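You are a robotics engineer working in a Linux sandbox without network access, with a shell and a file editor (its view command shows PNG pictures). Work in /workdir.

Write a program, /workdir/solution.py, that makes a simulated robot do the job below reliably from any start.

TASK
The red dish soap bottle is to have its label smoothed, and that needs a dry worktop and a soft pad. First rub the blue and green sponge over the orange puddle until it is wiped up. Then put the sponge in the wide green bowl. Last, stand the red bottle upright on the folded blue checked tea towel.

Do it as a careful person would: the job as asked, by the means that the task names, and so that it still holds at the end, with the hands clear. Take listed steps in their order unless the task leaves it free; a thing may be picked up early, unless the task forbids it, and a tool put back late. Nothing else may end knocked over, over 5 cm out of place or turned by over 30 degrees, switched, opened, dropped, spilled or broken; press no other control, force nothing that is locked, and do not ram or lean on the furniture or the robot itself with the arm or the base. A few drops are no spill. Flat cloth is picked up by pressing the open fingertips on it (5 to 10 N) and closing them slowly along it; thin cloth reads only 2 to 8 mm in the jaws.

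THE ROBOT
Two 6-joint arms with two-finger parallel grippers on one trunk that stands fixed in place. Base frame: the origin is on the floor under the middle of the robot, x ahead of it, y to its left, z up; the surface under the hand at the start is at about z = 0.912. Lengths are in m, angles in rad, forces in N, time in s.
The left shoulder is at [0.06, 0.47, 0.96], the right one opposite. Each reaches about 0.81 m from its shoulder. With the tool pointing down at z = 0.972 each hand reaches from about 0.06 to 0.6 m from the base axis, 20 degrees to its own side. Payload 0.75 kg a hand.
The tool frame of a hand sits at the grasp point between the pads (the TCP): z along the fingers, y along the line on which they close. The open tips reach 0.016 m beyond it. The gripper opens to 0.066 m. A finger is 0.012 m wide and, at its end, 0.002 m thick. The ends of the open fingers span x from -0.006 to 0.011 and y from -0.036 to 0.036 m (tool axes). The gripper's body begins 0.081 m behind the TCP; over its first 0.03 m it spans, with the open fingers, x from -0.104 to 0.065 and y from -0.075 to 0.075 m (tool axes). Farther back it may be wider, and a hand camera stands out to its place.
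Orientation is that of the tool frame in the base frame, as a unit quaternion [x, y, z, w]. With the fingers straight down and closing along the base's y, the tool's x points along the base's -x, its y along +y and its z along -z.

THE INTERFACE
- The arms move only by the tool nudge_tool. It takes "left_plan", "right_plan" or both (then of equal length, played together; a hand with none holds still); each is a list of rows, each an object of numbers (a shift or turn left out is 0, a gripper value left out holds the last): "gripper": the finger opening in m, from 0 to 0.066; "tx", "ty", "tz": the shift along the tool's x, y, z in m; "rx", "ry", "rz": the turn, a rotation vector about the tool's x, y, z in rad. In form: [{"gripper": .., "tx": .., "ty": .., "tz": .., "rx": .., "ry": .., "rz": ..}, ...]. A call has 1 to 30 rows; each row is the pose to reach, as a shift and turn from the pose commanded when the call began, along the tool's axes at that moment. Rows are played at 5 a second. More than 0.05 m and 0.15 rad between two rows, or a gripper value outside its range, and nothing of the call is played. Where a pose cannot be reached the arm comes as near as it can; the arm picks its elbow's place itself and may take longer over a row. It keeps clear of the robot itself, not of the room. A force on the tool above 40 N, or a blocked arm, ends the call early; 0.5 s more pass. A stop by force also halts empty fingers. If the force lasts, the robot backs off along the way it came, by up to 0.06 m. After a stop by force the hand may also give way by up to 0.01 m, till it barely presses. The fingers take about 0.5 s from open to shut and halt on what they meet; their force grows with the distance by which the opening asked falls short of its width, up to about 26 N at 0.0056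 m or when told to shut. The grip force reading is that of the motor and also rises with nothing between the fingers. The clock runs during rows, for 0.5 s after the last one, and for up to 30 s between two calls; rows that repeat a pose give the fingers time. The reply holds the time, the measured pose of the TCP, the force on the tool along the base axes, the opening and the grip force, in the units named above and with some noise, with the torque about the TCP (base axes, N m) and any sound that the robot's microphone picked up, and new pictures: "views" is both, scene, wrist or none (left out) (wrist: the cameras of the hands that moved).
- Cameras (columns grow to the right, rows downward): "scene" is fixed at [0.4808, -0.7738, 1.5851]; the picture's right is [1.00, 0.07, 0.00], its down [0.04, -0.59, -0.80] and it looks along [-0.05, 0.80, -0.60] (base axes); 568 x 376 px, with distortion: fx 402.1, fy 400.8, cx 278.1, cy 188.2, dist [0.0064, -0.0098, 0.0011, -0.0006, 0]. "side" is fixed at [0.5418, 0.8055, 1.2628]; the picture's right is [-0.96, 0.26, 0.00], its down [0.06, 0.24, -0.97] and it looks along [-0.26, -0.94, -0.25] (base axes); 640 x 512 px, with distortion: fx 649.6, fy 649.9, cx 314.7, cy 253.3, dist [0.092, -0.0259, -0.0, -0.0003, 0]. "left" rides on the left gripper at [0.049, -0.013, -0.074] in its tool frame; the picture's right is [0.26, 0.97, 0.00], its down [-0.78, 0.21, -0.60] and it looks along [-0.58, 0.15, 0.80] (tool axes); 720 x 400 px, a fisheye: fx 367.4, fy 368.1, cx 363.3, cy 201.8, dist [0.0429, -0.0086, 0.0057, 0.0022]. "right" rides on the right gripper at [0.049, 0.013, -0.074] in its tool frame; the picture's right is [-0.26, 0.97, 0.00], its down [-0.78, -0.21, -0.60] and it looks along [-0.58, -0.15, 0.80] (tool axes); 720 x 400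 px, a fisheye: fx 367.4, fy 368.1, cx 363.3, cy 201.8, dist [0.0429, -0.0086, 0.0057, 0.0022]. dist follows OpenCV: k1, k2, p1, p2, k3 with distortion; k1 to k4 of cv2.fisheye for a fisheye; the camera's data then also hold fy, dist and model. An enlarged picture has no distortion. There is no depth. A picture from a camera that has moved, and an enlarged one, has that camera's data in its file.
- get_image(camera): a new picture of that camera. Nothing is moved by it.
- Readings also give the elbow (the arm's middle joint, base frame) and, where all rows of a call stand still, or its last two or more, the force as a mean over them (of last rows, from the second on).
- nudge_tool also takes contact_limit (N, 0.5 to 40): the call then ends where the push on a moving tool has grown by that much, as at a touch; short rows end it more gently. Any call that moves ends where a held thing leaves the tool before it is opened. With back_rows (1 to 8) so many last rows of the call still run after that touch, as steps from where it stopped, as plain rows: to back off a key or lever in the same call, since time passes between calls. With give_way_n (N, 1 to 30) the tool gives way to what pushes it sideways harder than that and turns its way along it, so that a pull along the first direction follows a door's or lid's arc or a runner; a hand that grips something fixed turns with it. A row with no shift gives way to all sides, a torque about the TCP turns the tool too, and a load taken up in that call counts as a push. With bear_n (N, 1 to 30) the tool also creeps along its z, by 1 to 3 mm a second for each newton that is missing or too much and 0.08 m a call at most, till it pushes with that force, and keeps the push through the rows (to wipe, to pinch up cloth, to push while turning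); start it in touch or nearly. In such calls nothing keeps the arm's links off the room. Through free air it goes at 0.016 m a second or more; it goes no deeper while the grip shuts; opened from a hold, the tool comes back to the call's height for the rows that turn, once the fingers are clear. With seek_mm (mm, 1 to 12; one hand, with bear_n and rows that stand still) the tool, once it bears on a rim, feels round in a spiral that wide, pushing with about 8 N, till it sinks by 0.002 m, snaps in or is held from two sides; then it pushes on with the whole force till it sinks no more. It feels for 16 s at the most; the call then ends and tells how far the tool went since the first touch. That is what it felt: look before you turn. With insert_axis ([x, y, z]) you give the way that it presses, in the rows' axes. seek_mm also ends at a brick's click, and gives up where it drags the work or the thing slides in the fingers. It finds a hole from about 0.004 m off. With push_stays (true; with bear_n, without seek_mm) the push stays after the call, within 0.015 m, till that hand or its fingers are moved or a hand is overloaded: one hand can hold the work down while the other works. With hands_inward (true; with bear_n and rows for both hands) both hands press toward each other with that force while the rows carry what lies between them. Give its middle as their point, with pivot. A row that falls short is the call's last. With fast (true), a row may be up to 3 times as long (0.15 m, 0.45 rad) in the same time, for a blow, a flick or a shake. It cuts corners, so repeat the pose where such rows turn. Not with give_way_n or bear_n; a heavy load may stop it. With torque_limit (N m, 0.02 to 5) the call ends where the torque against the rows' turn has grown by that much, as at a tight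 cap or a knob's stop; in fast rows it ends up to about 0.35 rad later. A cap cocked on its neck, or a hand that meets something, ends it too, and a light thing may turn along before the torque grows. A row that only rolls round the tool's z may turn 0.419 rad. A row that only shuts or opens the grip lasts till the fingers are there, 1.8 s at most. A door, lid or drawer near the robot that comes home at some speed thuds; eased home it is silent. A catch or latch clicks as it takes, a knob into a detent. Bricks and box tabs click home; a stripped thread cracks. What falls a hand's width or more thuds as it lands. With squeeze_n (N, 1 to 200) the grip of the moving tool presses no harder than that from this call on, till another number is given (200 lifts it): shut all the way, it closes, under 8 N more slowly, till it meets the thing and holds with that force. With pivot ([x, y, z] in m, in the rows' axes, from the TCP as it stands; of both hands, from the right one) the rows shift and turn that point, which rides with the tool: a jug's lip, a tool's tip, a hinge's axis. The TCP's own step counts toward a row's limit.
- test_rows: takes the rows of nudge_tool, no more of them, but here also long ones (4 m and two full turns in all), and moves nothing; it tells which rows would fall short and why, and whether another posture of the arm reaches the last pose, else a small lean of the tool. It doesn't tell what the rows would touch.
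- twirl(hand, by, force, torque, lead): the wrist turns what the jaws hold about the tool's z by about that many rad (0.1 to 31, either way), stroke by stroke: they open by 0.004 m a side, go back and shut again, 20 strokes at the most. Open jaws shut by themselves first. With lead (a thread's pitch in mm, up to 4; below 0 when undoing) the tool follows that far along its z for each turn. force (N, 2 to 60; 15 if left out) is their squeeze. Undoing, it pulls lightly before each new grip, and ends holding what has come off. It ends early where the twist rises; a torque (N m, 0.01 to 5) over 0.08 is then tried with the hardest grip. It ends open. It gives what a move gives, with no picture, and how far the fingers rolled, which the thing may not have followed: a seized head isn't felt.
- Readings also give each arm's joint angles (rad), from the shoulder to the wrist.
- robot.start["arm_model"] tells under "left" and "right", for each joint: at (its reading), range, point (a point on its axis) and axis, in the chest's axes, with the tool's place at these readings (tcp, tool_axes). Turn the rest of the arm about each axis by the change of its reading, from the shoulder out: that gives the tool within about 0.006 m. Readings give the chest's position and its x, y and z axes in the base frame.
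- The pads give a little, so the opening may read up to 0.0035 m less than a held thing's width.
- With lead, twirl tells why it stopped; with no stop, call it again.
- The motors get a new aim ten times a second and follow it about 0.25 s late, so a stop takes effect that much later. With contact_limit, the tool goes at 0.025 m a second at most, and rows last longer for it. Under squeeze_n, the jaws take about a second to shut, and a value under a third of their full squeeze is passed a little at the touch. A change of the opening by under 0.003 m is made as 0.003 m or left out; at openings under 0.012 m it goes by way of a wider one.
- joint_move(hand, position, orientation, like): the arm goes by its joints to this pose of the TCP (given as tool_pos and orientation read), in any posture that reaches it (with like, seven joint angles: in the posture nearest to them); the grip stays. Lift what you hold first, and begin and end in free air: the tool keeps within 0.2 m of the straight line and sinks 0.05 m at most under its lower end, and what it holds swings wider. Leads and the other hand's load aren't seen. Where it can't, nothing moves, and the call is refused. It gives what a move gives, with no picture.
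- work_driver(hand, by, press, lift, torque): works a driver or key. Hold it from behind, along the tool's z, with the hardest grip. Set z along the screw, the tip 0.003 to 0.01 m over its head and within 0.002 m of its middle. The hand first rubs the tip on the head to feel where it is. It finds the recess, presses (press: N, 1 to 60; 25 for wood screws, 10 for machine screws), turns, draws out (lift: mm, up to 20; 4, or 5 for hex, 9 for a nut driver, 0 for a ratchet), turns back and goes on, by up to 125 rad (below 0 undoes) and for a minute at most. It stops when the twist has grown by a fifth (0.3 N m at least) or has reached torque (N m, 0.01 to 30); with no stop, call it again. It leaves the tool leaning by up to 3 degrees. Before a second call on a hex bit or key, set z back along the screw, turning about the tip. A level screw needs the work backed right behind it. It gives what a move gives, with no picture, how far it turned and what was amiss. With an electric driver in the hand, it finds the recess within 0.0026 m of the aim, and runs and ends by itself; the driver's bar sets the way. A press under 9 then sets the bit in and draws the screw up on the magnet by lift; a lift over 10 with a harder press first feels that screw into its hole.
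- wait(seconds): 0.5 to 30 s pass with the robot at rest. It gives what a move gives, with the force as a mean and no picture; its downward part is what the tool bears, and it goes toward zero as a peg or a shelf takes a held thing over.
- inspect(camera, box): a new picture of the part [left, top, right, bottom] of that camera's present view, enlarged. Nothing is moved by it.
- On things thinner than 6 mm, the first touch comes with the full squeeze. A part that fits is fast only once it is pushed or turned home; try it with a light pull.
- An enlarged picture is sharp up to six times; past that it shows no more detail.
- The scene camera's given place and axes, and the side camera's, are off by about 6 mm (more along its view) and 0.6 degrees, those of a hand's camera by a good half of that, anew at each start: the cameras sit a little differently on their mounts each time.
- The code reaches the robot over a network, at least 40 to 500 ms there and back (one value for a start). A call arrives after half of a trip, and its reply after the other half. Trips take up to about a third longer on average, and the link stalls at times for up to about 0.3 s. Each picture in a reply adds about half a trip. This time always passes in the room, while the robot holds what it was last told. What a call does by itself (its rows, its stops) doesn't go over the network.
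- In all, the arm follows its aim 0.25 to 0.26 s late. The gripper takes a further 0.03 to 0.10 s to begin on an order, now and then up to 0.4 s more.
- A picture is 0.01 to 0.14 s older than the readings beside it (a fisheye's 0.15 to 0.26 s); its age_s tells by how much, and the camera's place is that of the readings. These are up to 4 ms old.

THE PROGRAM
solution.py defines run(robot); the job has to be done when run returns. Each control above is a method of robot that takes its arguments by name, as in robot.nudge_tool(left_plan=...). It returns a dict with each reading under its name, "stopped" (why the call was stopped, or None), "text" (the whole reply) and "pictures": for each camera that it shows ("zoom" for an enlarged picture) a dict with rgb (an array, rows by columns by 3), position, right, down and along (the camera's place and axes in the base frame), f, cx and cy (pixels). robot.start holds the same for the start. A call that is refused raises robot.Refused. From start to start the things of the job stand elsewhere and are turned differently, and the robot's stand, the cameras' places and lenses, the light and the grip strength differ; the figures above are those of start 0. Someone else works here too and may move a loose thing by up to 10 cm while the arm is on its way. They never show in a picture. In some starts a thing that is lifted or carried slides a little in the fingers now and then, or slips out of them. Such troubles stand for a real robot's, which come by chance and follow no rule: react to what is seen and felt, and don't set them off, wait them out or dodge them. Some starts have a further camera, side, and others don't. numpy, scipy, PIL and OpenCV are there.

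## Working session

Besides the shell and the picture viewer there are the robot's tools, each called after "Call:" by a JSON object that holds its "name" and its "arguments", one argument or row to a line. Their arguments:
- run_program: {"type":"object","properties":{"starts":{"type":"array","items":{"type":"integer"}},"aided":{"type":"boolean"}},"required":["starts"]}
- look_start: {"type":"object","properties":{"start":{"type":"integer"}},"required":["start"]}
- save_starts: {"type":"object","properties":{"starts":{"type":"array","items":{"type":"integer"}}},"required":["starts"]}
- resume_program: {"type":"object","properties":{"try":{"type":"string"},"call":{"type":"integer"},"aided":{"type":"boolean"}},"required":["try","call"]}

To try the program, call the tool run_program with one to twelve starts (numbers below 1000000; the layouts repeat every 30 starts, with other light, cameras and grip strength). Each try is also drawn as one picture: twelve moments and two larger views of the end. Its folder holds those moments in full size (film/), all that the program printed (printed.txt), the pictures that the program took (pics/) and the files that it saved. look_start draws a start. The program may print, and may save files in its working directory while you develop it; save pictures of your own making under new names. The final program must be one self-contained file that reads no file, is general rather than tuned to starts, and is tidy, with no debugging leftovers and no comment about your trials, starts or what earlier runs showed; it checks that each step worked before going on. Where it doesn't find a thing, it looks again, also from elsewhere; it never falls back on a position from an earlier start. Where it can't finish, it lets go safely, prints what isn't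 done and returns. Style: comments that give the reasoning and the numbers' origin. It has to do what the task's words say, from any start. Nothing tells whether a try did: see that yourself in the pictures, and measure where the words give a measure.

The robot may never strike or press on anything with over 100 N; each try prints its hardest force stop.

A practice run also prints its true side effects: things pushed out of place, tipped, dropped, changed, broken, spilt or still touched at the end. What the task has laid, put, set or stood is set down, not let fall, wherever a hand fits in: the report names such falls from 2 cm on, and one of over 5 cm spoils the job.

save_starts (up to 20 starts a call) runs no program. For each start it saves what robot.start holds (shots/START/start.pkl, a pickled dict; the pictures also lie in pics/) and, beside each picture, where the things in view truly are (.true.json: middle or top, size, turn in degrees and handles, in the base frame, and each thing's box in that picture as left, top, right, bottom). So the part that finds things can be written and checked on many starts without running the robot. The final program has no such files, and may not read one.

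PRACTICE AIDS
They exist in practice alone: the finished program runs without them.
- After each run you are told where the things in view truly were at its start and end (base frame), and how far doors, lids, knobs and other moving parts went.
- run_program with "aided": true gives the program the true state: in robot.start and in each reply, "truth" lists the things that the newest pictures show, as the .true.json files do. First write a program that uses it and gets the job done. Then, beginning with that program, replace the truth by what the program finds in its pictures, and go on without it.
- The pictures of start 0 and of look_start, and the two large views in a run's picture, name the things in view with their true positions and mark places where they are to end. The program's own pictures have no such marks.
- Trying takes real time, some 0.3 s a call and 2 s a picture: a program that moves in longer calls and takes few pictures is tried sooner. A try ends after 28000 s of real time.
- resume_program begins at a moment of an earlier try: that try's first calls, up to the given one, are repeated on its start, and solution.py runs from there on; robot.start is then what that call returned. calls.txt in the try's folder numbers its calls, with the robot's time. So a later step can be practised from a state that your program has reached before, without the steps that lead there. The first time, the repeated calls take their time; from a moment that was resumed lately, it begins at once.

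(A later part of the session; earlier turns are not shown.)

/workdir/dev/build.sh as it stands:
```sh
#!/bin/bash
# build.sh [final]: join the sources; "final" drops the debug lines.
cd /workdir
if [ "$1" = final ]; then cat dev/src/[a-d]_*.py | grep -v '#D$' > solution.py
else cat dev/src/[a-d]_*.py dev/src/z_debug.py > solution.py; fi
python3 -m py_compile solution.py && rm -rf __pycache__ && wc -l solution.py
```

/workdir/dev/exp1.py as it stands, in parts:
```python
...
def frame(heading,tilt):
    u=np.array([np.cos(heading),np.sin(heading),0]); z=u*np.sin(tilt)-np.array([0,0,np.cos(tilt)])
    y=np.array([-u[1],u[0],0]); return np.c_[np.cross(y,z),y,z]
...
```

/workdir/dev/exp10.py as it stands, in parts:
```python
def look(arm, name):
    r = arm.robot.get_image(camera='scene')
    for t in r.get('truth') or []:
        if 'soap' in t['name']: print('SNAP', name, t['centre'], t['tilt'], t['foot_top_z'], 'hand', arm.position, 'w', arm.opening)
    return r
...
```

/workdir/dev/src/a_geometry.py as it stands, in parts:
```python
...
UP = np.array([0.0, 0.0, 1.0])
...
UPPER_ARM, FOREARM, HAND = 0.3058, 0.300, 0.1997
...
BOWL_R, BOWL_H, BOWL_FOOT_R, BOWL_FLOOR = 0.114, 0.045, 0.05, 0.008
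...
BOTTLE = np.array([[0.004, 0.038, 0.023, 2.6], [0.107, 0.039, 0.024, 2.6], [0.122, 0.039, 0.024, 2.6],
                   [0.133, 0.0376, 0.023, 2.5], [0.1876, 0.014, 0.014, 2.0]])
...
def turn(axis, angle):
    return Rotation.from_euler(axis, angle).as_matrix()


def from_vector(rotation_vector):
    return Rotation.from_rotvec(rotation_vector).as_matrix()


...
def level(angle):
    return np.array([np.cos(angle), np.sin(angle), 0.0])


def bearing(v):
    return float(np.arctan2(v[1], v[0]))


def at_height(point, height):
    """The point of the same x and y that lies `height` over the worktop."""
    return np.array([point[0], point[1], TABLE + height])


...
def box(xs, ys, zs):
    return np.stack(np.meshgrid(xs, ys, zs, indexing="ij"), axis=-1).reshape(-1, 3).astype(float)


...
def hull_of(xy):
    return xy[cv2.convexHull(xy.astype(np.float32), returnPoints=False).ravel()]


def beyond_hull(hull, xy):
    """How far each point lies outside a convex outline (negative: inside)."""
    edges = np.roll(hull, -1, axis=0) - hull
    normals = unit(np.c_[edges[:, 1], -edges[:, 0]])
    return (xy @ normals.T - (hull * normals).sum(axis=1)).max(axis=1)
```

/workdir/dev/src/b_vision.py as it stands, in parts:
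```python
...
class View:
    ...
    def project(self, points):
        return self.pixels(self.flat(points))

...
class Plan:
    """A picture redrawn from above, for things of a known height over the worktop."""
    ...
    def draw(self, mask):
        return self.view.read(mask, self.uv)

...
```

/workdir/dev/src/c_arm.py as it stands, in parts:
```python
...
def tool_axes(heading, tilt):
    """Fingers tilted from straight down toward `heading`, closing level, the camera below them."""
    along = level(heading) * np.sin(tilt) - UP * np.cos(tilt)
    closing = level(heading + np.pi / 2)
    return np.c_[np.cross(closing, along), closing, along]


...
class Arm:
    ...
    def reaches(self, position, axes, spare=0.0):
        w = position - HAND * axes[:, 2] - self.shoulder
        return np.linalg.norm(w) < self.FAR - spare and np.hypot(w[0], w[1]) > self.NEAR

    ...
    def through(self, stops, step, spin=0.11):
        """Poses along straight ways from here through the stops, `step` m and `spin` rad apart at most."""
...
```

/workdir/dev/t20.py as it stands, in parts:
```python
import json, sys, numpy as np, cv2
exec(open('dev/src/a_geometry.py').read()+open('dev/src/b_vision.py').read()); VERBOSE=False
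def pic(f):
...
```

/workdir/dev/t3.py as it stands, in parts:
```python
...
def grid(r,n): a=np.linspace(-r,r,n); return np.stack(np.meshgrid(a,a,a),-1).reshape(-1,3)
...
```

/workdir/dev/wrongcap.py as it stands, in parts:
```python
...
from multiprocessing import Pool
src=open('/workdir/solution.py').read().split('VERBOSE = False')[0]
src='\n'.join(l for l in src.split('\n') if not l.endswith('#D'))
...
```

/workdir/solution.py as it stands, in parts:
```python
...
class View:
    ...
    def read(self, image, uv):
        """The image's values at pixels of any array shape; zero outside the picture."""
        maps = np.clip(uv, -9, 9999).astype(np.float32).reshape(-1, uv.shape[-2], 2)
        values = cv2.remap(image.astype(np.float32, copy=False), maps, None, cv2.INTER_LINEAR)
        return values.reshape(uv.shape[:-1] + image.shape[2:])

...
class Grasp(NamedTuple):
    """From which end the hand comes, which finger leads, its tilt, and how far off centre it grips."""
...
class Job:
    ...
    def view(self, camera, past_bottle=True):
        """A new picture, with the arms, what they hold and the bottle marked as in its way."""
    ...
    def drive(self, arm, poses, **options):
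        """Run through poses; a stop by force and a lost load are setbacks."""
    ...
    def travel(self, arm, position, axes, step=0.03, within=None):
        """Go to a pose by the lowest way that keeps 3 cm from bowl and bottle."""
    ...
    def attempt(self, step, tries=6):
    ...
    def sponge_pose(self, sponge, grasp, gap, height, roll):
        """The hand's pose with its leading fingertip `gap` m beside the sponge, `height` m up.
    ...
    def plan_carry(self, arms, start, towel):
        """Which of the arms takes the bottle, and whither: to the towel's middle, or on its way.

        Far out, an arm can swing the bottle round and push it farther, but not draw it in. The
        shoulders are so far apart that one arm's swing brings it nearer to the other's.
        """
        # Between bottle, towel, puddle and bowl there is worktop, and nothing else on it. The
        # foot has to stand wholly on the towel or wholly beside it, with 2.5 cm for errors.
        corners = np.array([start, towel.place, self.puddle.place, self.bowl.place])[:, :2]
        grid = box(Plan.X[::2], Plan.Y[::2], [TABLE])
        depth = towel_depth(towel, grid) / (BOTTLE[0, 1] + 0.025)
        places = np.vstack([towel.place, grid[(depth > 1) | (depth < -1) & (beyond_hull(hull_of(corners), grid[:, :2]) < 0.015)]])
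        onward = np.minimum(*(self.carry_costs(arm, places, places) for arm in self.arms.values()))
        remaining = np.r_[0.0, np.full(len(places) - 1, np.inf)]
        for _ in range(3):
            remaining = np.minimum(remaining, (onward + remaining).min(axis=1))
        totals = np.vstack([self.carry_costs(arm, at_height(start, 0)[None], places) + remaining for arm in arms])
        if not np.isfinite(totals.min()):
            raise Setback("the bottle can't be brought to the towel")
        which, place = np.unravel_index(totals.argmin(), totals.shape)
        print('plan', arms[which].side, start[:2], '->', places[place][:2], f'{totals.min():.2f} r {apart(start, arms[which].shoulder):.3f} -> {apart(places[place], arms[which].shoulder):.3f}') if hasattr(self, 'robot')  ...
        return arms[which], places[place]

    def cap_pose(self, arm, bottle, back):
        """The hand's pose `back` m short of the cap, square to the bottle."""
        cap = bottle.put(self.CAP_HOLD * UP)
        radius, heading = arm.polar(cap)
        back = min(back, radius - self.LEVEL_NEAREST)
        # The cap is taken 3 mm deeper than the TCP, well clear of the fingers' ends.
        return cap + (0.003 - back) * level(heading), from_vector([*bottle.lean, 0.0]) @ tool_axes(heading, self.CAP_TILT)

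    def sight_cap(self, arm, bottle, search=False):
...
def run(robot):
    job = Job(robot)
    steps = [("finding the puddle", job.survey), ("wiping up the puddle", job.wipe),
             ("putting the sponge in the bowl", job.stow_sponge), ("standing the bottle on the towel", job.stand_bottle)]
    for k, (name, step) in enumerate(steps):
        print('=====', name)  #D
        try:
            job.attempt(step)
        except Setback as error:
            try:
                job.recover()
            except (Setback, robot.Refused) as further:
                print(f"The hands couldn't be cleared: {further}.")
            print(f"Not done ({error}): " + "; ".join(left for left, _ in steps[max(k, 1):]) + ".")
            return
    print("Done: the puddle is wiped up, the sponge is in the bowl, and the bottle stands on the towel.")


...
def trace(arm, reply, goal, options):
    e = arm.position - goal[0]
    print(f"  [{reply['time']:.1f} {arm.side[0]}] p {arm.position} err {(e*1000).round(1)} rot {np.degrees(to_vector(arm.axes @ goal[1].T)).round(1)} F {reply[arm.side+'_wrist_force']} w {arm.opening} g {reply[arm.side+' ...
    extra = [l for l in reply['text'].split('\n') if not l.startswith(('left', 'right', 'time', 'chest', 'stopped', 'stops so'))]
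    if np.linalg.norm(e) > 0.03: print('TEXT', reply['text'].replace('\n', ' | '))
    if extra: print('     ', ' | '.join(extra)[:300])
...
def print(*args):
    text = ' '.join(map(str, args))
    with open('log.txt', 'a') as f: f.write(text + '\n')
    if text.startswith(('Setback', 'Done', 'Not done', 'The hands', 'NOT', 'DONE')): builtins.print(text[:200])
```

```bash
cd /workdir && python3 - <<'E'
p='dev/src/d_task.py'; s=open(p).read()
s=s.replace("    # A wrong fit scores under 0.3. The bowl's is near 1; arms often hide half of the other two.\n","    # In full view the bowl fits to 0.9 or more, the bottle and the towel to about 0.7. An arm in\n    # front of these two lowers the fit by a third but hardly shifts the place.\n")
s=s.replace(" if hasattr(self, 'robot') else 0  #D","  #D")
open(p,'w').write(s)
p='dev/src/a_geometry.py'; s=open(p).read()
doc='''"""Wipe up the puddle with the sponge, put the sponge in the bowl, stand the bottle on the towel.

Things are found by their colours and then placed exactly by fitting their outlines. The arms'
readings are off by some degrees, so each grasp is steered by the hand's own camera.

1. The right hand looks at the puddle from close by, and the fixed cameras are matched to it.
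2. It takes the sponge across its width and rubs in lanes till no camera sees a trace.
3. It lowers the sponge into the bowl and feels that it has stayed there.
4. The hand that reaches best takes the bottle by its cap and carries it low to the towel. From a
   far place it is set down on the way, where the other hand takes over.

Every step ends with a check. If that fails, or a thing has slipped or been moved, the hands put
down what they hold, stand back, and the step begins again with a new look.
"""
'''
if not s.startswith('"""'): open(p,'w').write(doc+s)
E
dev/build.sh final && python3 - <<'E'
import ast,re,collections
s=open('/workdir/solution.py').read(); t=ast.parse(s)
names=collections.Counter(re.findall(r'[A-Za-z_]\w*',re.sub(r'#.*','',s)))
defs=set()
for n in ast.walk(t):
    if isinstance(n,(ast.FunctionDef,ast.ClassDef)): defs.add(n.name)
    if isinstance(n,ast.Name) and isinstance(n.ctx,ast.Store): defs.add(n.id)
    if isinstance(n,ast.Attribute) and isinstance(n.ctx,ast.Store): defs.add(n.attr)
    if isinstance(n,ast.alias): defs.add(n.asname or n.name)
print('once:',[d for d in defs if names[d]<2])
# locals stored but never loaded
for f in ast.walk(t):
    if isinstance(f,ast.FunctionDef):
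        st={n.id for n in ast.walk(f) if isinstance(n,ast.Name) and isinstance(n.ctx,ast.Store)}|{a.arg for a in f.args.args}
        ld={n.id for n in ast.walk(f) if isinstance(n,ast.Name) and isinstance(n.ctx,ast.Load)}
        if st-ld-{'_'}: print(f.name,st-ld-{'_'})
st={n.attr for n in ast.walk(t) if isinstance(n,ast.Attribute) and isinstance(n.ctx,ast.Store)}; ld={n.attr for n in ast.walk(t) if isinstance(n,ast.Attribute) and isinstance(n.ctx,ast.Load)}
print('attrs',st-ld)
print('long',[(i+1,len(l)) for i,l in enumerate(s.split('\n')) if len(l)>120])
E
grep -n 'print(\|tell(\|show(\|trace(\|open(' solution.py; grep -n -i 'start\b' solution.py | grep '#\|"""'
```

```text
1473 solution.py
once: ['run']
run {'name'}
read {'self'}
attrs set()
long [(408, 127), (455, 121), (559, 121), (560, 125), (650, 126), (978, 125), (1015, 135), (1050, 122), (1060, 122), (1097, 129), (1142, 123), (1164, 143), (1294, 125), (1295, 132), (1314, 130), (1331, 122), (1394, 122), (1410, 122), (1462, 121)]
996:                print(f"Setback: {error}.")
1470:                print(f"The hands couldn't be cleared: {further}.")
1471:            print(f"Not done ({error}): " + "; ".join(left for left, _ in steps[max(k, 1):]) + ".")
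1473:    print("Done: the puddle is wiped up, the sponge is in the bowl, and the bottle stands on the towel.")
1219:        # Each round presses harder; the fingertips' corners start 10 mm up. A faint tint that
1288:        """For each start and goal, what it costs the arm to carry the bottle so: 1, and the risks."""
```

```bash
cd /workdir && awk 'length>120 && !/#D$/ {print FILENAME":"FNR": "$0}' dev/src/[a-d]*.py
```

```text
dev/src/b_vision.py:304:         check = cv2.morphologyEx((plan.draw(view.blue) > 0.5).astype(np.uint8), cv2.MORPH_CLOSE, np.ones((7, 7), np.uint8)) > 0
dev/src/b_vision.py:351:     places = places[view.read(view.red, view.project(places + 0.17 * UP).reshape(len(Plan.X[::2]), -1, 2)).ravel() > 0.5]
dev/src/c_arm.py:28: HAND_PARTS = [box([-0.025, 0.025], [-0.075, 0.075], [-0.075, -0.10]), box([-0.04, 0.025], [-0.03, 0.03], [-0.10, -0.22]),
dev/src/c_arm.py:29:               box([-0.11, -0.04], [-0.028, 0.028], [-0.085, -0.135]), box([0.025, 0.066], [-0.028, 0.028], [-0.066, -0.092])]
dev/src/c_arm.py:119:         dip = -np.arctan2(w[2], np.hypot(w[0], w[1])) - np.arctan2(FOREARM * np.sin(bend), UPPER_ARM + FOREARM * np.cos(bend))
dev/src/d_task.py:235:                 self.travel(self.right, at_height(self.puddle.place, self.sponge_height + self.SPONGE_LIFT), self.right.axes)
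dev/src/d_task.py:272:             self.travel(self.right, at_height(self.puddle.place, height) - back * level(heading), tool_axes(heading, self.SPONGE_TILT))
dev/src/d_task.py:308:         for grasp in map(Grasp._make, itertools.product((0.0, np.pi), (-1, 1), self.SPONGE_TILT + np.radians([0, -12, 8]),
dev/src/d_task.py:318:             cost = 1000 * crowded + 0.5 * off_line ** 2 + 10 * abs(grasp.tilt - self.SPONGE_TILT) + 160 * abs(grasp.along)
dev/src/d_task.py:358:         self.drive(arm, arm.through([self.sponge_pose(sponge, grasp, *stage) for stage in self.ENTRY], 0.003, spin=0.04), hold=2)
dev/src/d_task.py:404:             free = grid[(self.gaps(arm, [(point, axes) for point in grid]) > 0.018) & [arm.reaches(p, axes) for p in grid]]
dev/src/d_task.py:426:         path = np.vstack([np.linspace(a, b, int(np.linalg.norm(b - a) / 0.015) + 2)[:-1] for a, b in zip(corners, corners[1:])] + corners[-1:])
dev/src/d_task.py:562:         gaps = np.array([np.hypot(radius * np.cos(angle) - bowl[0], radius * np.sin(angle) - bowl[1]) - BOWL_R - BOTTLE[0, 1]
dev/src/d_task.py:563:                          for radius, angle in ((r0 + share * (r1 - r0), a0 + share * (a1 - a0)) for share in np.linspace(0, 1, 7))])
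dev/src/d_task.py:582:         places = np.vstack([towel.place, grid[(depth > 1) | (depth < -1) & (beyond_hull(hull_of(corners), grid[:, :2]) < 0.015)]])
dev/src/d_task.py:600:         return cap + (0.003 - back) * level(heading), from_vector([*bottle.lean, 0.0]) @ tool_axes(heading, self.CAP_TILT)
dev/src/d_task.py:667:             position, axes = at_height(arm.shoulder + radius * level(heading), height), turn("z", heading) @ self.cap_axes
dev/src/d_task.py:683:         for point in np.linspace(start, end, 2 + int(np.linalg.norm((end - start) * [1, max(start[0], end[0])]) / 0.025)):
dev/src/d_task.py:735:              ("putting the sponge in the bowl", job.stow_sponge), ("standing the bottle on the towel", job.stand_bottle)]
```

```bash
cd /workdir && cp -r dev/src dev/src_ctx7a && python3 - <<'E'
def edit(p,pairs):
    s=open(p).read()
    for a,b in pairs:
        assert s.count(a)==1,(p,a,s.count(a)); s=s.replace(a,b)
    open(p,'w').write(s)
edit('dev/src/b_vision.py',[
("""        check = cv2.morphologyEx((plan.draw(view.blue) > 0.5).astype(np.uint8), cv2.MORPH_CLOSE, np.ones((7, 7), np.uint8)) > 0
""","""        blue = (plan.draw(view.blue) > 0.5).astype(np.uint8)
        check = cv2.morphologyEx(blue, cv2.MORPH_CLOSE, np.ones((7, 7), np.uint8)) > 0
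"""),
("""    places = places[view.read(view.red, view.project(places + 0.17 * UP).reshape(len(Plan.X[::2]), -1, 2)).ravel() > 0.5]
""","""    shoulders = view.project(places + 0.17 * UP).reshape(len(Plan.X[::2]), -1, 2)
    places = places[view.read(view.red, shoulders).ravel() > 0.5]
""")])
edit('dev/src/c_arm.py',[
("-0.10]), box([-0.04, 0.025]","-0.10]),\n              box([-0.04, 0.025]"),
("-0.135]), box([0.025, 0.066]","-0.135]),\n              box([0.025, 0.066]"),
("""        dip = -np.arctan2(w[2], np.hypot(w[0], w[1])) - np.arctan2(FOREARM * np.sin(bend), UPPER_ARM + FOREARM * np.cos(bend))
        return np.array([bearing(w), dip, bend])
""","""        rise = np.arctan2(w[2], np.hypot(w[0], w[1]))
        rise += np.arctan2(FOREARM * np.sin(bend), UPPER_ARM + FOREARM * np.cos(bend))
        return np.array([bearing(w), -rise, bend])
""")])
edit('dev/src/d_task.py',[
("""                self.travel(self.right, at_height(self.puddle.place, self.sponge_height + self.SPONGE_LIFT), self.right.axes)
""","""                clear = at_height(self.puddle.place, self.sponge_height + self.SPONGE_LIFT)
                self.travel(self.right, clear, self.right.axes)
"""),
("""            self.travel(self.right, at_height(self.puddle.place, height) - back * level(heading), tool_axes(heading, self.SPONGE_TILT))
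""","""            position = at_height(self.puddle.place, height) - back * level(heading)
            self.travel(self.right, position, tool_axes(heading, self.SPONGE_TILT))
"""),
("""        for grasp in map(Grasp._make, itertools.product((0.0, np.pi), (-1, 1), self.SPONGE_TILT + np.radians([0, -12, 8]),
                                                        (0.0, -0.012, 0.012))):
""","""        tilts = self.SPONGE_TILT + np.radians([0, -12, 8])
        for grasp in map(Grasp._make, itertools.product((0.0, np.pi), (-1, 1), tilts, (0.0, -0.012, 0.012))):
"""),
("""            cost = 1000 * crowded + 0.5 * off_line ** 2 + 10 * abs(grasp.tilt - self.SPONGE_TILT) + 160 * abs(grasp.along)
            cost -= 0.3 * grasp.side * np.sin(sponge.yaw + grasp.flip)
""","""            cost = 1000 * crowded + 0.5 * off_line ** 2 + 160 * abs(grasp.along)
            cost += 10 * abs(grasp.tilt - self.SPONGE_TILT) - 0.3 * grasp.side * np.sin(sponge.yaw + grasp.flip)
"""),
("""        self.drive(arm, arm.through([self.sponge_pose(sponge, grasp, *stage) for stage in self.ENTRY], 0.003, spin=0.04), hold=2)
""","""        entry = [self.sponge_pose(sponge, grasp, *stage) for stage in self.ENTRY]
        self.drive(arm, arm.through(entry, 0.003, spin=0.04), hold=2)
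"""),
("""            free = grid[(self.gaps(arm, [(point, axes) for point in grid]) > 0.018) & [arm.reaches(p, axes) for p in grid]]
""","""            poses = [(point, axes) for point in grid]
            free = grid[(self.gaps(arm, poses) > 0.018) & [arm.reaches(*pose) for pose in poses]]
"""),
("""        path = np.vstack([np.linspace(a, b, int(np.linalg.norm(b - a) / 0.015) + 2)[:-1] for a, b in zip(corners, corners[1:])] + corners[-1:])
        path = at_height(middle, height) + path @ frame[:, :2].T
""","""        strokes = [np.linspace(a, b, int(np.linalg.norm(b - a) / 0.015) + 2)[:-1] for a, b in zip(corners, corners[1:])]
        path = at_height(middle, height) + np.vstack(strokes + corners[-1:]) @ frame[:, :2].T
"""),
("""        gaps = np.array([np.hypot(radius * np.cos(angle) - bowl[0], radius * np.sin(angle) - bowl[1]) - BOWL_R - BOTTLE[0, 1]
                         for radius, angle in ((r0 + share * (r1 - r0), a0 + share * (a1 - a0)) for share in np.linspace(0, 1, 7))])
""","""        arc = [(r0 + share * (r1 - r0), a0 + share * (a1 - a0)) for share in np.linspace(0, 1, 7)]
        gaps = np.array([np.hypot(r * np.cos(a) - bowl[0], r * np.sin(a) - bowl[1]) for r, a in arc])
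        gaps -= BOWL_R + BOTTLE[0, 1]
"""),
("""        places = np.vstack([towel.place, grid[(depth > 1) | (depth < -1) & (beyond_hull(hull_of(corners), grid[:, :2]) < 0.015)]])
""","""        between = beyond_hull(hull_of(corners), grid[:, :2]) < 0.015
        places = np.vstack([towel.place, grid[(depth > 1) | (between & (depth < -1))]])
"""),
("""        # The cap is taken 3 mm deeper than the TCP, well clear of the fingers' ends.
        return cap + (0.003 - back) * level(heading), from_vector([*bottle.lean, 0.0]) @ tool_axes(heading, self.CAP_TILT)
""","""        axes = from_vector([*bottle.lean, 0.0]) @ tool_axes(heading, self.CAP_TILT)
        # The cap is taken 3 mm deeper than the TCP, well clear of the fingers' ends.
        return cap + (0.003 - back) * level(heading), axes
"""),
("""            position, axes = at_height(arm.shoulder + radius * level(heading), height), turn("z", heading) @ self.cap_axes
""","""            position = at_height(arm.shoulder + radius * level(heading), height)
            axes = turn("z", heading) @ self.cap_axes
"""),
("""        for point in np.linspace(start, end, 2 + int(np.linalg.norm((end - start) * [1, max(start[0], end[0])]) / 0.025)):
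""","""        length = np.linalg.norm((end - start) * [1, max(start[0], end[0])])
        for point in np.linspace(start, end, 2 + int(length / 0.025)):
"""),
("""    steps = [("finding the puddle", job.survey), ("wiping up the puddle", job.wipe),
             ("putting the sponge in the bowl", job.stow_sponge), ("standing the bottle on the towel", job.stand_bottle)]
    for k, (name, step) in enumerate(steps):
        print('=====', name)  #D
        try:
            job.attempt(step)
""","""    steps = {"finding the puddle": job.survey, "wiping up the puddle": job.wipe,
             "putting the sponge in the bowl": job.stow_sponge, "standing the bottle on the towel": job.stand_bottle}
    for name in list(steps):
        print('=====', name)  #D
        try:
            job.attempt(steps[name])
            del steps[name]
"""),
("""            print(f"Not done ({error}): " + "; ".join(left for left, _ in steps[max(k, 1):]) + ".")
""","""            print(f"Not done ({error}): {'; '.join(steps)}.")
"""),
])
E
awk 'length>120 && !/#D$/ {print FILENAME":"FNR": "$0}' dev/src/[a-d]*.py; dev/build.sh
```

```text
1537 solution.py
```

Call:
{"name": "run_program", "arguments": {
  "starts": [429,425,424,500,511,522,533,544,555,566,577,588],
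  "aided": true
}}

```text
start 429: the program ran to its end; ended at 157 s after 100 calls; force stops 0; side effects: none; picture: runs/032_start429/film.png
truly, at the start (base frame, m): block sponge middle [0.306, -0.244, 0.928]; pasta bowl middle [0.6, -0.15, 0.934], turned -90.0 degrees; dish soap squeeze bottle middle [0.531, 0.086, 1.024], turned -10.0 degrees; tea towel middle [0.468, 0.3, 0.915], its own corners [[0.343, 0.142, 0.913], [0.348, 0.143, 0.915], [0.347, 0.15, 0.916], [0.347, 0.155, 0.918]], 26% lying open; dishwasher program dial middle [0.285, -0.345, 0.795], turned to 0.0 degrees (shut 0.0, open 240.0)
truly, at the end (base frame, m): block sponge middle [0.61, -0.148, 0.94]; pasta bowl middle [0.6, -0.15, 0.934], turned -90.0 degrees; dish soap squeeze bottle middle [0.477, 0.298, 1.027], turned 7.0 degrees; tea towel middle [0.468, 0.3, 0.915], its own corners [[0.343, 0.142, 0.913], [0.348, 0.143, 0.915], [0.347, 0.15, 0.916], [0.347, 0.155, 0.918]], 26% lying open; dishwasher program dial middle [0.285, -0.345, 0.795], turned to 0.0 degrees (shut 0.0, open 240.0); tumbler middle [0.44, -0.49, 0.958], turned -90.0 degrees
truly, parts that move: dishwasher program dial turns from 0 (shut) to 240 (open) degrees: 0 at the start, 0 to 0 on the way, 0 at the end; top left unit drawer slides from 0 (shut) to 600 (open) mm: 0 at the start, 0 to 0 on the way, 0 at the end; dishwasher power button slides from 0 (shut) to 2 (open) mm: -0 at the start, -0 to -0 on the way, -0 at the end; dishwasher start button slides from 0 (shut) to 2 (open) mm: -0 at the start, -0 to -0 on the way, -0 at the end; second left unit drawer slides from 0 (shut) to 600 (open) mm: 0 at the start, 0 to 0 on the way, 0 at the end; dial turns from 0 (shut)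 to 355 (open) degrees: 0 at the start, 0 to 0 on the way, 0 at the end
Done: the puddle is wiped up, the sponge is in the bowl, and the bottle stands on the towel.

start 425: the program ran to its end; ended at 177 s after 100 calls; force stops 0; side effects: none; picture: runs/032_start425/film.png
truly, at the start (base frame, m): block sponge middle [0.332, -0.26, 0.928]; pasta bowl middle [0.55, -0.15, 0.934], turned -90.0 degrees; dish soap squeeze bottle middle [0.467, 0.081, 1.024], turned -121.0 degrees; tea towel middle [0.418, 0.3, 0.915], its own corners [[0.293, 0.142, 0.913], [0.298, 0.143, 0.915], [0.297, 0.15, 0.916], [0.297, 0.155, 0.918]], 26% lying open; tumbler middle [0.39, -0.49, 0.958], turned -90.0 degrees
truly, at the end (base frame, m): block sponge middle [0.547, -0.144, 0.938]; pasta bowl middle [0.55, -0.15, 0.934], turned -90.0 degrees; dish soap squeeze bottle middle [0.415, 0.28, 1.027], turned -106.0 degrees; tea towel middle [0.418, 0.3, 0.915], its own corners [[0.293, 0.142, 0.913], [0.298, 0.143, 0.915], [0.297, 0.15, 0.916], [0.298, 0.155, 0.918]], 26% lying open; tumbler middle [0.39, -0.49, 0.958], turned -90.0 degrees; dishwasher program dial middle [0.235, -0.345, 0.795], turned to 0.0 degrees (shut 0.0, open 240.0)
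truly, parts that move: top left unit drawer slides from 0 (shut) to 600 (open) mm: 0 at the start, 0 to 0 on the way, 0 at the end; dishwasher program dial turns from 0 (shut) to 240 (open) degrees: 0 at the start, 0 to 0 on the way, 0 at the end; second left unit drawer slides from 0 (shut) to 600 (open) mm: 0 at the start, 0 to 0 on the way, 0 at the end; dial turns from 0 (shut) to 355 (open) degrees: 0 at the start, 0 to 0 on the way, 0 at the end
Done: the puddle is wiped up, the sponge is in the bowl, and the bottle stands on the towel.

start 424: the program ran to its end; ended at 213 s after 134 calls; force stops 0; side effects: none; picture: runs/032_start424/film.png
truly, at the start (base frame, m): block sponge middle [0.339, -0.168, 0.928]; pasta bowl middle [0.6, -0.2, 0.934], turned -90.0 degrees; dish soap squeeze bottle middle [0.563, -0.024, 1.024], turned 101.0 degrees; tea towel middle [0.468, 0.25, 0.915], its own corners [[0.343, 0.092, 0.913], [0.348, 0.093, 0.915], [0.347, 0.1, 0.916], [0.347, 0.105, 0.918]], 26% lying open; dishwasher program dial middle [0.285, -0.395, 0.795], turned to 0.0 degrees (shut 0.0, open 240.0)
truly, at the end (base frame, m): block sponge middle [0.6, -0.202, 0.937]; pasta bowl middle [0.6, -0.2, 0.934], turned -90.0 degrees; dish soap squeeze bottle middle [0.485, 0.248, 1.027], turned 129.0 degrees; tea towel middle [0.468, 0.25, 0.915], its own corners [[0.343, 0.092, 0.913], [0.348, 0.093, 0.915], [0.347, 0.1, 0.916], [0.347, 0.105, 0.918]], 26% lying open; dishwasher program dial middle [0.285, -0.395, 0.795], turned to 0.0 degrees (shut 0.0, open 240.0); tumbler middle [0.44, -0.54, 0.958], turned -90.0 degrees
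truly, parts that move: dishwasher program dial turns from 0 (shut) to 240 (open) degrees: 0 at the start, 0 to 0 on the way, 0 at the end; top left unit drawer slides from 0 (shut) to 600 (open) mm: 0 at the start, 0 to 0 on the way, 0 at the end; second left unit drawer slides from 0 (shut) to 600 (open) mm: 0 at the start, 0 to 0 on the way, 0 at the end; dial turns from 0 (shut) to 355 (open) degrees: 0 at the start, 0 to 0 on the way, 0 at the end
Done: the puddle is wiped up, the sponge is in the bowl, and the bottle stands on the towel.

start 500: the program ran to its end; ended at 178 s after 125 calls; force stops 0; side effects: none; picture: runs/032_start500/film.png
truly, at the start (base frame, m): block sponge middle [0.368, -0.282, 0.928]; pasta bowl middle [0.6, -0.2, 0.934], turned -90.0 degrees; dish soap squeeze bottle middle [0.553, -0.02, 1.024], turned 177.0 degrees; tea towel middle [0.468, 0.25, 0.915], its own corners [[0.343, 0.092, 0.913], [0.348, 0.093, 0.915], [0.347, 0.1, 0.916], [0.347, 0.105, 0.918]], 26% lying open; dishwasher program dial middle [0.285, -0.395, 0.795], turned to 0.0 degrees (shut 0.0, open 240.0); tumbler middle [0.44, -0.54, 0.958], turned -90.0 degrees
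truly, at the end (base frame, m): block sponge middle [0.603, -0.202, 0.937]; pasta bowl middle [0.6, -0.2, 0.934], turned -90.0 degrees; dish soap squeeze bottle middle [0.48, 0.246, 1.027], turned -151.0 degrees; tea towel middle [0.468, 0.25, 0.915], its own corners [[0.343, 0.092, 0.913], [0.348, 0.093, 0.915], [0.347, 0.1, 0.916], [0.347, 0.105, 0.918]], 26% lying open; dishwasher program dial middle [0.285, -0.395, 0.795], turned to 0.0 degrees (shut 0.0, open 240.0); tumbler middle [0.44, -0.54, 0.958], turned -90.0 degrees
truly, parts that move: dishwasher program dial turns from 0 (shut) to 240 (open) degrees: 0 at the start, 0 to 0 on the way, 0 at the end; top left unit drawer slides from 0 (shut) to 600 (open) mm: 0 at the start, 0 to 0 on the way, 0 at the end; second left unit drawer slides from 0 (shut) to 600 (open) mm: 0 at the start, 0 to 0 on the way, 0 at the end; dial turns from 0 (shut) to 355 (open) degrees: 0 at the start, 0 to 0 on the way, 0 at the end
Done: the puddle is wiped up, the sponge is in the bowl, and the bottle stands on the towel.

start 511: the program ran to its end; ended at 203 s after 106 calls; force stops 0; side effects: none; picture: runs/032_start511/film.png
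truly, at the start (base frame, m): block sponge middle [0.333, -0.234, 0.928]; pasta bowl middle [0.6, -0.2, 0.934], turned -90.0 degrees; dish soap squeeze bottle middle [0.492, 0.023, 1.024], turned 85.0 degrees; tea towel middle [0.468, 0.25, 0.915], its own corners [[0.343, 0.092, 0.913], [0.348, 0.093, 0.915], [0.347, 0.1, 0.916], [0.347, 0.105, 0.918]], 26% lying open; dishwasher program dial middle [0.285, -0.395, 0.795], turned to 0.0 degrees (shut 0.0, open 240.0)
truly, at the end (base frame, m): block sponge middle [0.602, -0.196, 0.937]; pasta bowl middle [0.6, -0.2, 0.934], turned -90.0 degrees; dish soap squeeze bottle middle [0.473, 0.275, 1.027], turned 105.0 degrees; tea towel middle [0.468, 0.25, 0.915], its own corners [[0.343, 0.092, 0.913], [0.348, 0.093, 0.915], [0.347, 0.1, 0.916], [0.347, 0.105, 0.918]], 26% lying open; dishwasher program dial middle [0.285, -0.395, 0.795], turned to 0.0 degrees (shut 0.0, open 240.0); tumbler middle [0.44, -0.54, 0.958], turned -90.0 degrees
truly, parts that move: dishwasher program dial turns from 0 (shut) to 240 (open) degrees: 0 at the start, 0 to 0 on the way, 0 at the end; top left unit drawer slides from 0 (shut) to 600 (open) mm: 0 at the start, 0 to 0 on the way, 0 at the end; second left unit drawer slides from 0 (shut) to 600 (open) mm: 0 at the start, 0 to 0 on the way, 0 at the end; dial turns from 0 (shut) to 355 (open) degrees: 0 at the start, 0 to 0 on the way, 0 at the end
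Done: the puddle is wiped up, the sponge is in the bowl, and the bottle stands on the towel.

start 522: the program ran to its end; ended at 187 s after 119 calls; force stops 0; side effects: none; picture: runs/032_start522/film.png
truly, at the start (base frame, m): block sponge middle [0.332, -0.173, 0.928]; pasta bowl middle [0.6, -0.2, 0.934], turned -90.0 degrees; dish soap squeeze bottle middle [0.554, 0.042, 1.024], turned -16.0 degrees; tea towel middle [0.468, 0.25, 0.915], its own corners [[0.343, 0.092, 0.913], [0.348, 0.093, 0.915], [0.347, 0.1, 0.916], [0.347, 0.105, 0.918]], 26% lying open
truly, at the end (base frame, m): block sponge middle [0.6, -0.21, 0.939]; pasta bowl middle [0.6, -0.2, 0.934], turned -90.0 degrees; dish soap squeeze bottle middle [0.473, 0.245, 1.027], turned -4.0 degrees; tea towel middle [0.468, 0.25, 0.915], its own corners [[0.343, 0.092, 0.913], [0.348, 0.093, 0.915], [0.347, 0.1, 0.916], [0.347, 0.105, 0.918]], 26% lying open; dishwasher program dial middle [0.285, -0.395, 0.795], turned to 0.0 degrees (shut 0.0, open 240.0); tumbler middle [0.44, -0.54, 0.958], turned -90.0 degrees
truly, parts that move: dishwasher program dial turns from 0 (shut) to 240 (open) degrees: 0 at the start, 0 to 0 on the way, 0 at the end; top left unit drawer slides from 0 (shut) to 600 (open) mm: 0 at the start, 0 to 0 on the way, 0 at the end; dishwasher power button slides from 0 (shut) to 2 (open) mm: -0 at the start, -0 to -0 on the way, -0 at the end; second left unit drawer slides from 0 (shut) to 600 (open) mm: 0 at the start, 0 to 0 on the way, 0 at the end; dial turns from 0 (shut) to 355 (open) degrees: 0 at the start, 0 to 0 on the way, 0 at the end
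Setback: the bottle has slid in the fingers.
Done: the puddle is wiped up, the sponge is in the bowl, and the bottle stands on the towel.

start 533: the program ran to its end; ended at 182 s after 102 calls; force stops 0; side effects: none; picture: runs/032_start533/film.png
truly, at the start (base frame, m): block sponge middle [0.287, -0.251, 0.928]; pasta bowl middle [0.55, -0.25, 0.934], turned -90.0 degrees; dish soap squeeze bottle middle [0.49, -0.045, 1.024], turned -127.0 degrees; tea towel middle [0.418, 0.2, 0.915], its own corners [[0.293, 0.042, 0.913], [0.298, 0.043, 0.915], [0.297, 0.05, 0.916], [0.297, 0.055, 0.918]], 26% lying open; tumbler middle [0.39, -0.59, 0.958], turned -90.0 degrees
truly, at the end (base frame, m): block sponge middle [0.566, -0.245, 0.944]; pasta bowl middle [0.55, -0.25, 0.934], turned -90.0 degrees; dish soap squeeze bottle middle [0.433, 0.205, 1.027], turned -113.0 degrees; tea towel middle [0.418, 0.2, 0.915], its own corners [[0.293, 0.042, 0.913], [0.298, 0.043, 0.915], [0.297, 0.05, 0.916], [0.297, 0.055, 0.918]], 26% lying open; tumbler middle [0.39, -0.59, 0.958], turned -90.0 degrees
truly, parts that move: dishwasher power button slides from 0 (shut) to 2 (open) mm: -0 at the start, -0 to -0 on the way, -0 at the end; dishwasher program dial turns from 0 (shut) to 240 (open) degrees: 0 at the start, 0 to 0 on the way, 0 at the end; top left unit drawer slides from 0 (shut) to 600 (open) mm: 0 at the start, 0 to 0 on the way, 0 at the end; second left unit drawer slides from 0 (shut) to 600 (open) mm: 0 at the start, 0 to 0 on the way, 0 at the end; dial turns from 0 (shut) to 355 (open) degrees: 0 at the start, 0 to 0 on the way, 0 at the end
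Done: the puddle is wiped up, the sponge is in the bowl, and the bottle stands on the towel.

start 544: the program ran to its end; ended at 309 s after 213 calls; force stops 0; side effects: none; picture: runs/032_start544/film.png
truly, at the start (base frame, m): block sponge middle [0.339, -0.168, 0.928]; pasta bowl middle [0.6, -0.2, 0.934], turned -90.0 degrees; dish soap squeeze bottle middle [0.563, -0.024, 1.024], turned 101.0 degrees; tea towel middle [0.468, 0.25, 0.915], its own corners [[0.343, 0.092, 0.913], [0.348, 0.093, 0.915], [0.347, 0.1, 0.916], [0.347, 0.105, 0.918]], 26% lying open; dishwasher program dial middle [0.285, -0.395, 0.795], turned to 0.0 degrees (shut 0.0, open 240.0); tumbler middle [0.44, -0.54, 0.958], turned -90.0 degrees
truly, at the end (base frame, m): block sponge middle [0.597, -0.197, 0.937]; pasta bowl middle [0.6, -0.2, 0.934], turned -90.0 degrees; dish soap squeeze bottle middle [0.475, 0.244, 1.027], turned 126.0 degrees; tea towel middle [0.468, 0.25, 0.915], its own corners [[0.343, 0.092, 0.913], [0.348, 0.093, 0.915], [0.347, 0.1, 0.916], [0.347, 0.105, 0.918]], 26% lying open; dishwasher program dial middle [0.285, -0.395, 0.795], turned to 0.0 degrees (shut 0.0, open 240.0); tumbler middle [0.44, -0.54, 0.958], turned -90.0 degrees
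truly, parts that move: dishwasher program dial turns from 0 (shut) to 240 (open) degrees: 0 at the start, 0 to 0 on the way, 0 at the end; top left unit drawer slides from 0 (shut) to 600 (open) mm: 0 at the start, 0 to 0 on the way, 0 at the end; second left unit drawer slides from 0 (shut) to 600 (open) mm: 0 at the start, 0 to 0 on the way, 0 at the end; dial turns from 0 (shut) to 355 (open) degrees: 0 at the start, 0 to 0 on the way, 0 at the end
Setback: the bottle slipped out of the fingers.
Setback: the bottle slipped out of the fingers.
Setback: the bottle slipped out of the fingers.
Setback: the bottle has slid in the fingers.
Done: the puddle is wiped up, the sponge is in the bowl, and the bottle stands on the towel.

start 555: the program ran to its end; ended at 203 s after 122 calls; force stops 0; side effects: none; picture: runs/032_start555/film.png
truly, at the start (base frame, m): block sponge middle [0.341, -0.272, 0.928]; pasta bowl middle [0.6, -0.2, 0.934], turned -90.0 degrees; dish soap squeeze bottle middle [0.591, -0.001, 1.024], turned 16.0 degrees; tea towel middle [0.468, 0.25, 0.915], its own corners [[0.343, 0.092, 0.913], [0.348, 0.093, 0.915], [0.347, 0.1, 0.916], [0.347, 0.105, 0.918]], 26% lying open; dishwasher program dial middle [0.285, -0.395, 0.795], turned to 0.0 degrees (shut 0.0, open 240.0)
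truly, at the end (base frame, m): block sponge middle [0.604, -0.194, 0.939]; pasta bowl middle [0.6, -0.2, 0.934], turned -90.0 degrees; dish soap squeeze bottle middle [0.475, 0.247, 1.027], turned 47.0 degrees; tea towel middle [0.468, 0.25, 0.915], its own corners [[0.343, 0.092, 0.913], [0.348, 0.093, 0.915], [0.347, 0.1, 0.916], [0.348, 0.105, 0.918]], 26% lying open; dishwasher program dial middle [0.285, -0.395, 0.795], turned to 0.0 degrees (shut 0.0, open 240.0); tumbler middle [0.44, -0.54, 0.958], turned -90.0 degrees
truly, parts that move: dishwasher program dial turns from 0 (shut) to 240 (open) degrees: 0 at the start, 0 to 0 on the way, 0 at the end; top left unit drawer slides from 0 (shut) to 600 (open) mm: 0 at the start, 0 to 0 on the way, 0 at the end; second left unit drawer slides from 0 (shut) to 600 (open) mm: 0 at the start, 0 to 0 on the way, 0 at the end; dial turns from 0 (shut) to 355 (open) degrees: 0 at the start, 0 to 0 on the way, 0 at the end
Done: the puddle is wiped up, the sponge is in the bowl, and the bottle stands on the towel.

start 566: the program ran to its end; ended at 167 s after 99 calls; force stops 0; side effects: none; picture: runs/032_start566/film.png
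truly, at the start (base frame, m): block sponge middle [0.346, -0.314, 0.928]; pasta bowl middle [0.55, -0.2, 0.934], turned -90.0 degrees; dish soap squeeze bottle middle [0.472, 0.013, 1.024], turned 107.0 degrees; tea towel middle [0.418, 0.25, 0.915], its own corners [[0.293, 0.092, 0.913], [0.298, 0.093, 0.915], [0.297, 0.1, 0.916], [0.297, 0.105, 0.918]], 26% lying open; tumbler middle [0.39, -0.54, 0.958], turned -90.0 degrees; top left unit drawer middle [0.506, 0.17, 0.776], slid to 0.0 (shut 0.0, open 0.6)
truly, at the end (base frame, m): block sponge middle [0.551, -0.199, 0.936]; pasta bowl middle [0.55, -0.2, 0.934], turned -90.0 degrees; dish soap squeeze bottle middle [0.414, 0.253, 1.028], turned 124.0 degrees; tea towel middle [0.418, 0.25, 0.915], its own corners [[0.293, 0.092, 0.913], [0.298, 0.093, 0.915], [0.297, 0.1, 0.916], [0.297, 0.105, 0.918]], 26% lying open; dishwasher program dial middle [0.235, -0.395, 0.795], turned to 0.0 degrees (shut 0.0, open 240.0); tumbler middle [0.39, -0.54, 0.958], turned -90.0 degrees
truly, parts that move: top left unit drawer slides from 0 (shut) to 600 (open) mm: 0 at the start, 0 to 0 on the way, 0 at the end; second left unit drawer slides from 0 (shut) to 600 (open) mm: 0 at the start, 0 to 0 on the way, 0 at the end; dial turns from 0 (shut) to 355 (open) degrees: 0 at the start, 0 to 0 on the way, 0 at the end; dishwasher program dial turns from 0 (shut) to 240 (open) degrees: 0 at the start, 0 to 0 on the way, 0 at the end
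Done: the puddle is wiped up, the sponge is in the bowl, and the bottle stands on the towel.

start 577: the program ran to its end; ended at 181 s after 121 calls; force stops 0; side effects: none; picture: runs/032_start577/film.png
truly, at the start (base frame, m): block sponge middle [0.364, -0.32, 0.928]; pasta bowl middle [0.65, -0.25, 0.934], turned -90.0 degrees; dish soap squeeze bottle middle [0.588, -0.03, 1.024], turned 148.0 degrees; tea towel middle [0.518, 0.2, 0.915], its own corners [[0.393, 0.042, 0.913], [0.398, 0.043, 0.915], [0.397, 0.05, 0.916], [0.397, 0.055, 0.918]], 26% lying open; dishwasher program dial middle [0.335, -0.445, 0.795], turned to 0.0 degrees (shut 0.0, open 240.0)
truly, at the end (base frame, m): block sponge middle [0.652, -0.25, 0.936]; pasta bowl middle [0.65, -0.25, 0.934], turned -90.0 degrees; dish soap squeeze bottle middle [0.525, 0.195, 1.027], turned 171.0 degrees; tea towel middle [0.518, 0.2, 0.915], its own corners [[0.393, 0.042, 0.913], [0.398, 0.043, 0.915], [0.397, 0.05, 0.916], [0.397, 0.055, 0.918]], 26% lying open; dishwasher program dial middle [0.335, -0.445, 0.795], turned to 0.0 degrees (shut 0.0, open 240.0); tumbler middle [0.49, -0.59, 0.958], turned -90.0 degrees
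truly, parts that move: dishwasher program dial turns from 0 (shut) to 240 (open) degrees: 0 at the start, 0 to 0 on the way, 0 at the end; top left unit drawer slides from 0 (shut) to 600 (open) mm: 0 at the start, 0 to 0 on the way, 0 at the end; dishwasher power button slides from 0 (shut) to 2 (open) mm: -0 at the start, -0 to -0 on the way, -0 at the end; dishwasher start button slides from 0 (shut) to 2 (open) mm: -0 at the start, -0 to -0 on the way, -0 at the end; second left unit drawer slides from 0 (shut) to 600 (open) mm: 0 at the start, 0 to 0 on the way, 0 at the end; dial turns from 0 (shut) to 355 (open) degrees: 0 at the start, 0 to 0 on the way, 0 at the end
Done: the puddle is wiped up, the sponge is in the bowl, and the bottle stands on the towel.

start 588: the program ran to its end; ended at 220 s after 129 calls; force stops 0; side effects: none; picture: runs/032_start588/film.png
truly, at the start (base frame, m): block sponge middle [0.423, -0.119, 0.928]; pasta bowl middle [0.65, -0.15, 0.934], turned -90.0 degrees; dish soap squeeze bottle middle [0.589, 0.045, 1.024], turned 41.0 degrees; tea towel middle [0.518, 0.3, 0.915], its own corners [[0.393, 0.142, 0.913], [0.398, 0.143, 0.915], [0.397, 0.15, 0.916], [0.397, 0.155, 0.918]], 26% lying open; dishwasher program dial middle [0.335, -0.345, 0.795], turned to 0.0 degrees (shut 0.0, open 240.0)
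truly, at the end (base frame, m): block sponge middle [0.649, -0.148, 0.937]; pasta bowl middle [0.65, -0.15, 0.934], turned -90.0 degrees; dish soap squeeze bottle middle [0.523, 0.301, 1.027], turned 62.0 degrees; tea towel middle [0.518, 0.3, 0.915], its own corners [[0.393, 0.142, 0.913], [0.398, 0.143, 0.915], [0.397, 0.15, 0.916], [0.397, 0.155, 0.918]], 26% lying open; dishwasher power button middle [0.344, -0.285, 0.789], slid to -0.0 (shut 0.0, open 0.002); dishwasher program dial middle [0.335, -0.345, 0.795], turned to 0.0 degrees (shut 0.0, open 240.0); tumbler middle [0.49, -0.49, 0.958], turned -90.0 degrees
truly, parts that move: dishwasher program dial turns from 0 (shut) to 240 (open) degrees: 0 at the start, 0 to 0 on the way, 0 at the end; top left unit drawer slides from 0 (shut) to 600 (open) mm: 0 at the start, 0 to 0 on the way, 0 at the end; second left unit drawer slides from 0 (shut) to 600 (open) mm: 0 at the start, 0 to 0 on the way, 0 at the end; dial turns from 0 (shut) to 355 (open) degrees: 0 at the start, 0 to 0 on the way, 0 at the end; dishwasher power button slides from 0 (shut) to 2 (open) mm: -0 at the start, -0 to -0 on the way, -0 at the end
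Done: the puddle is wiped up, the sponge is in the bowl, and the bottle stands on the towel.
```

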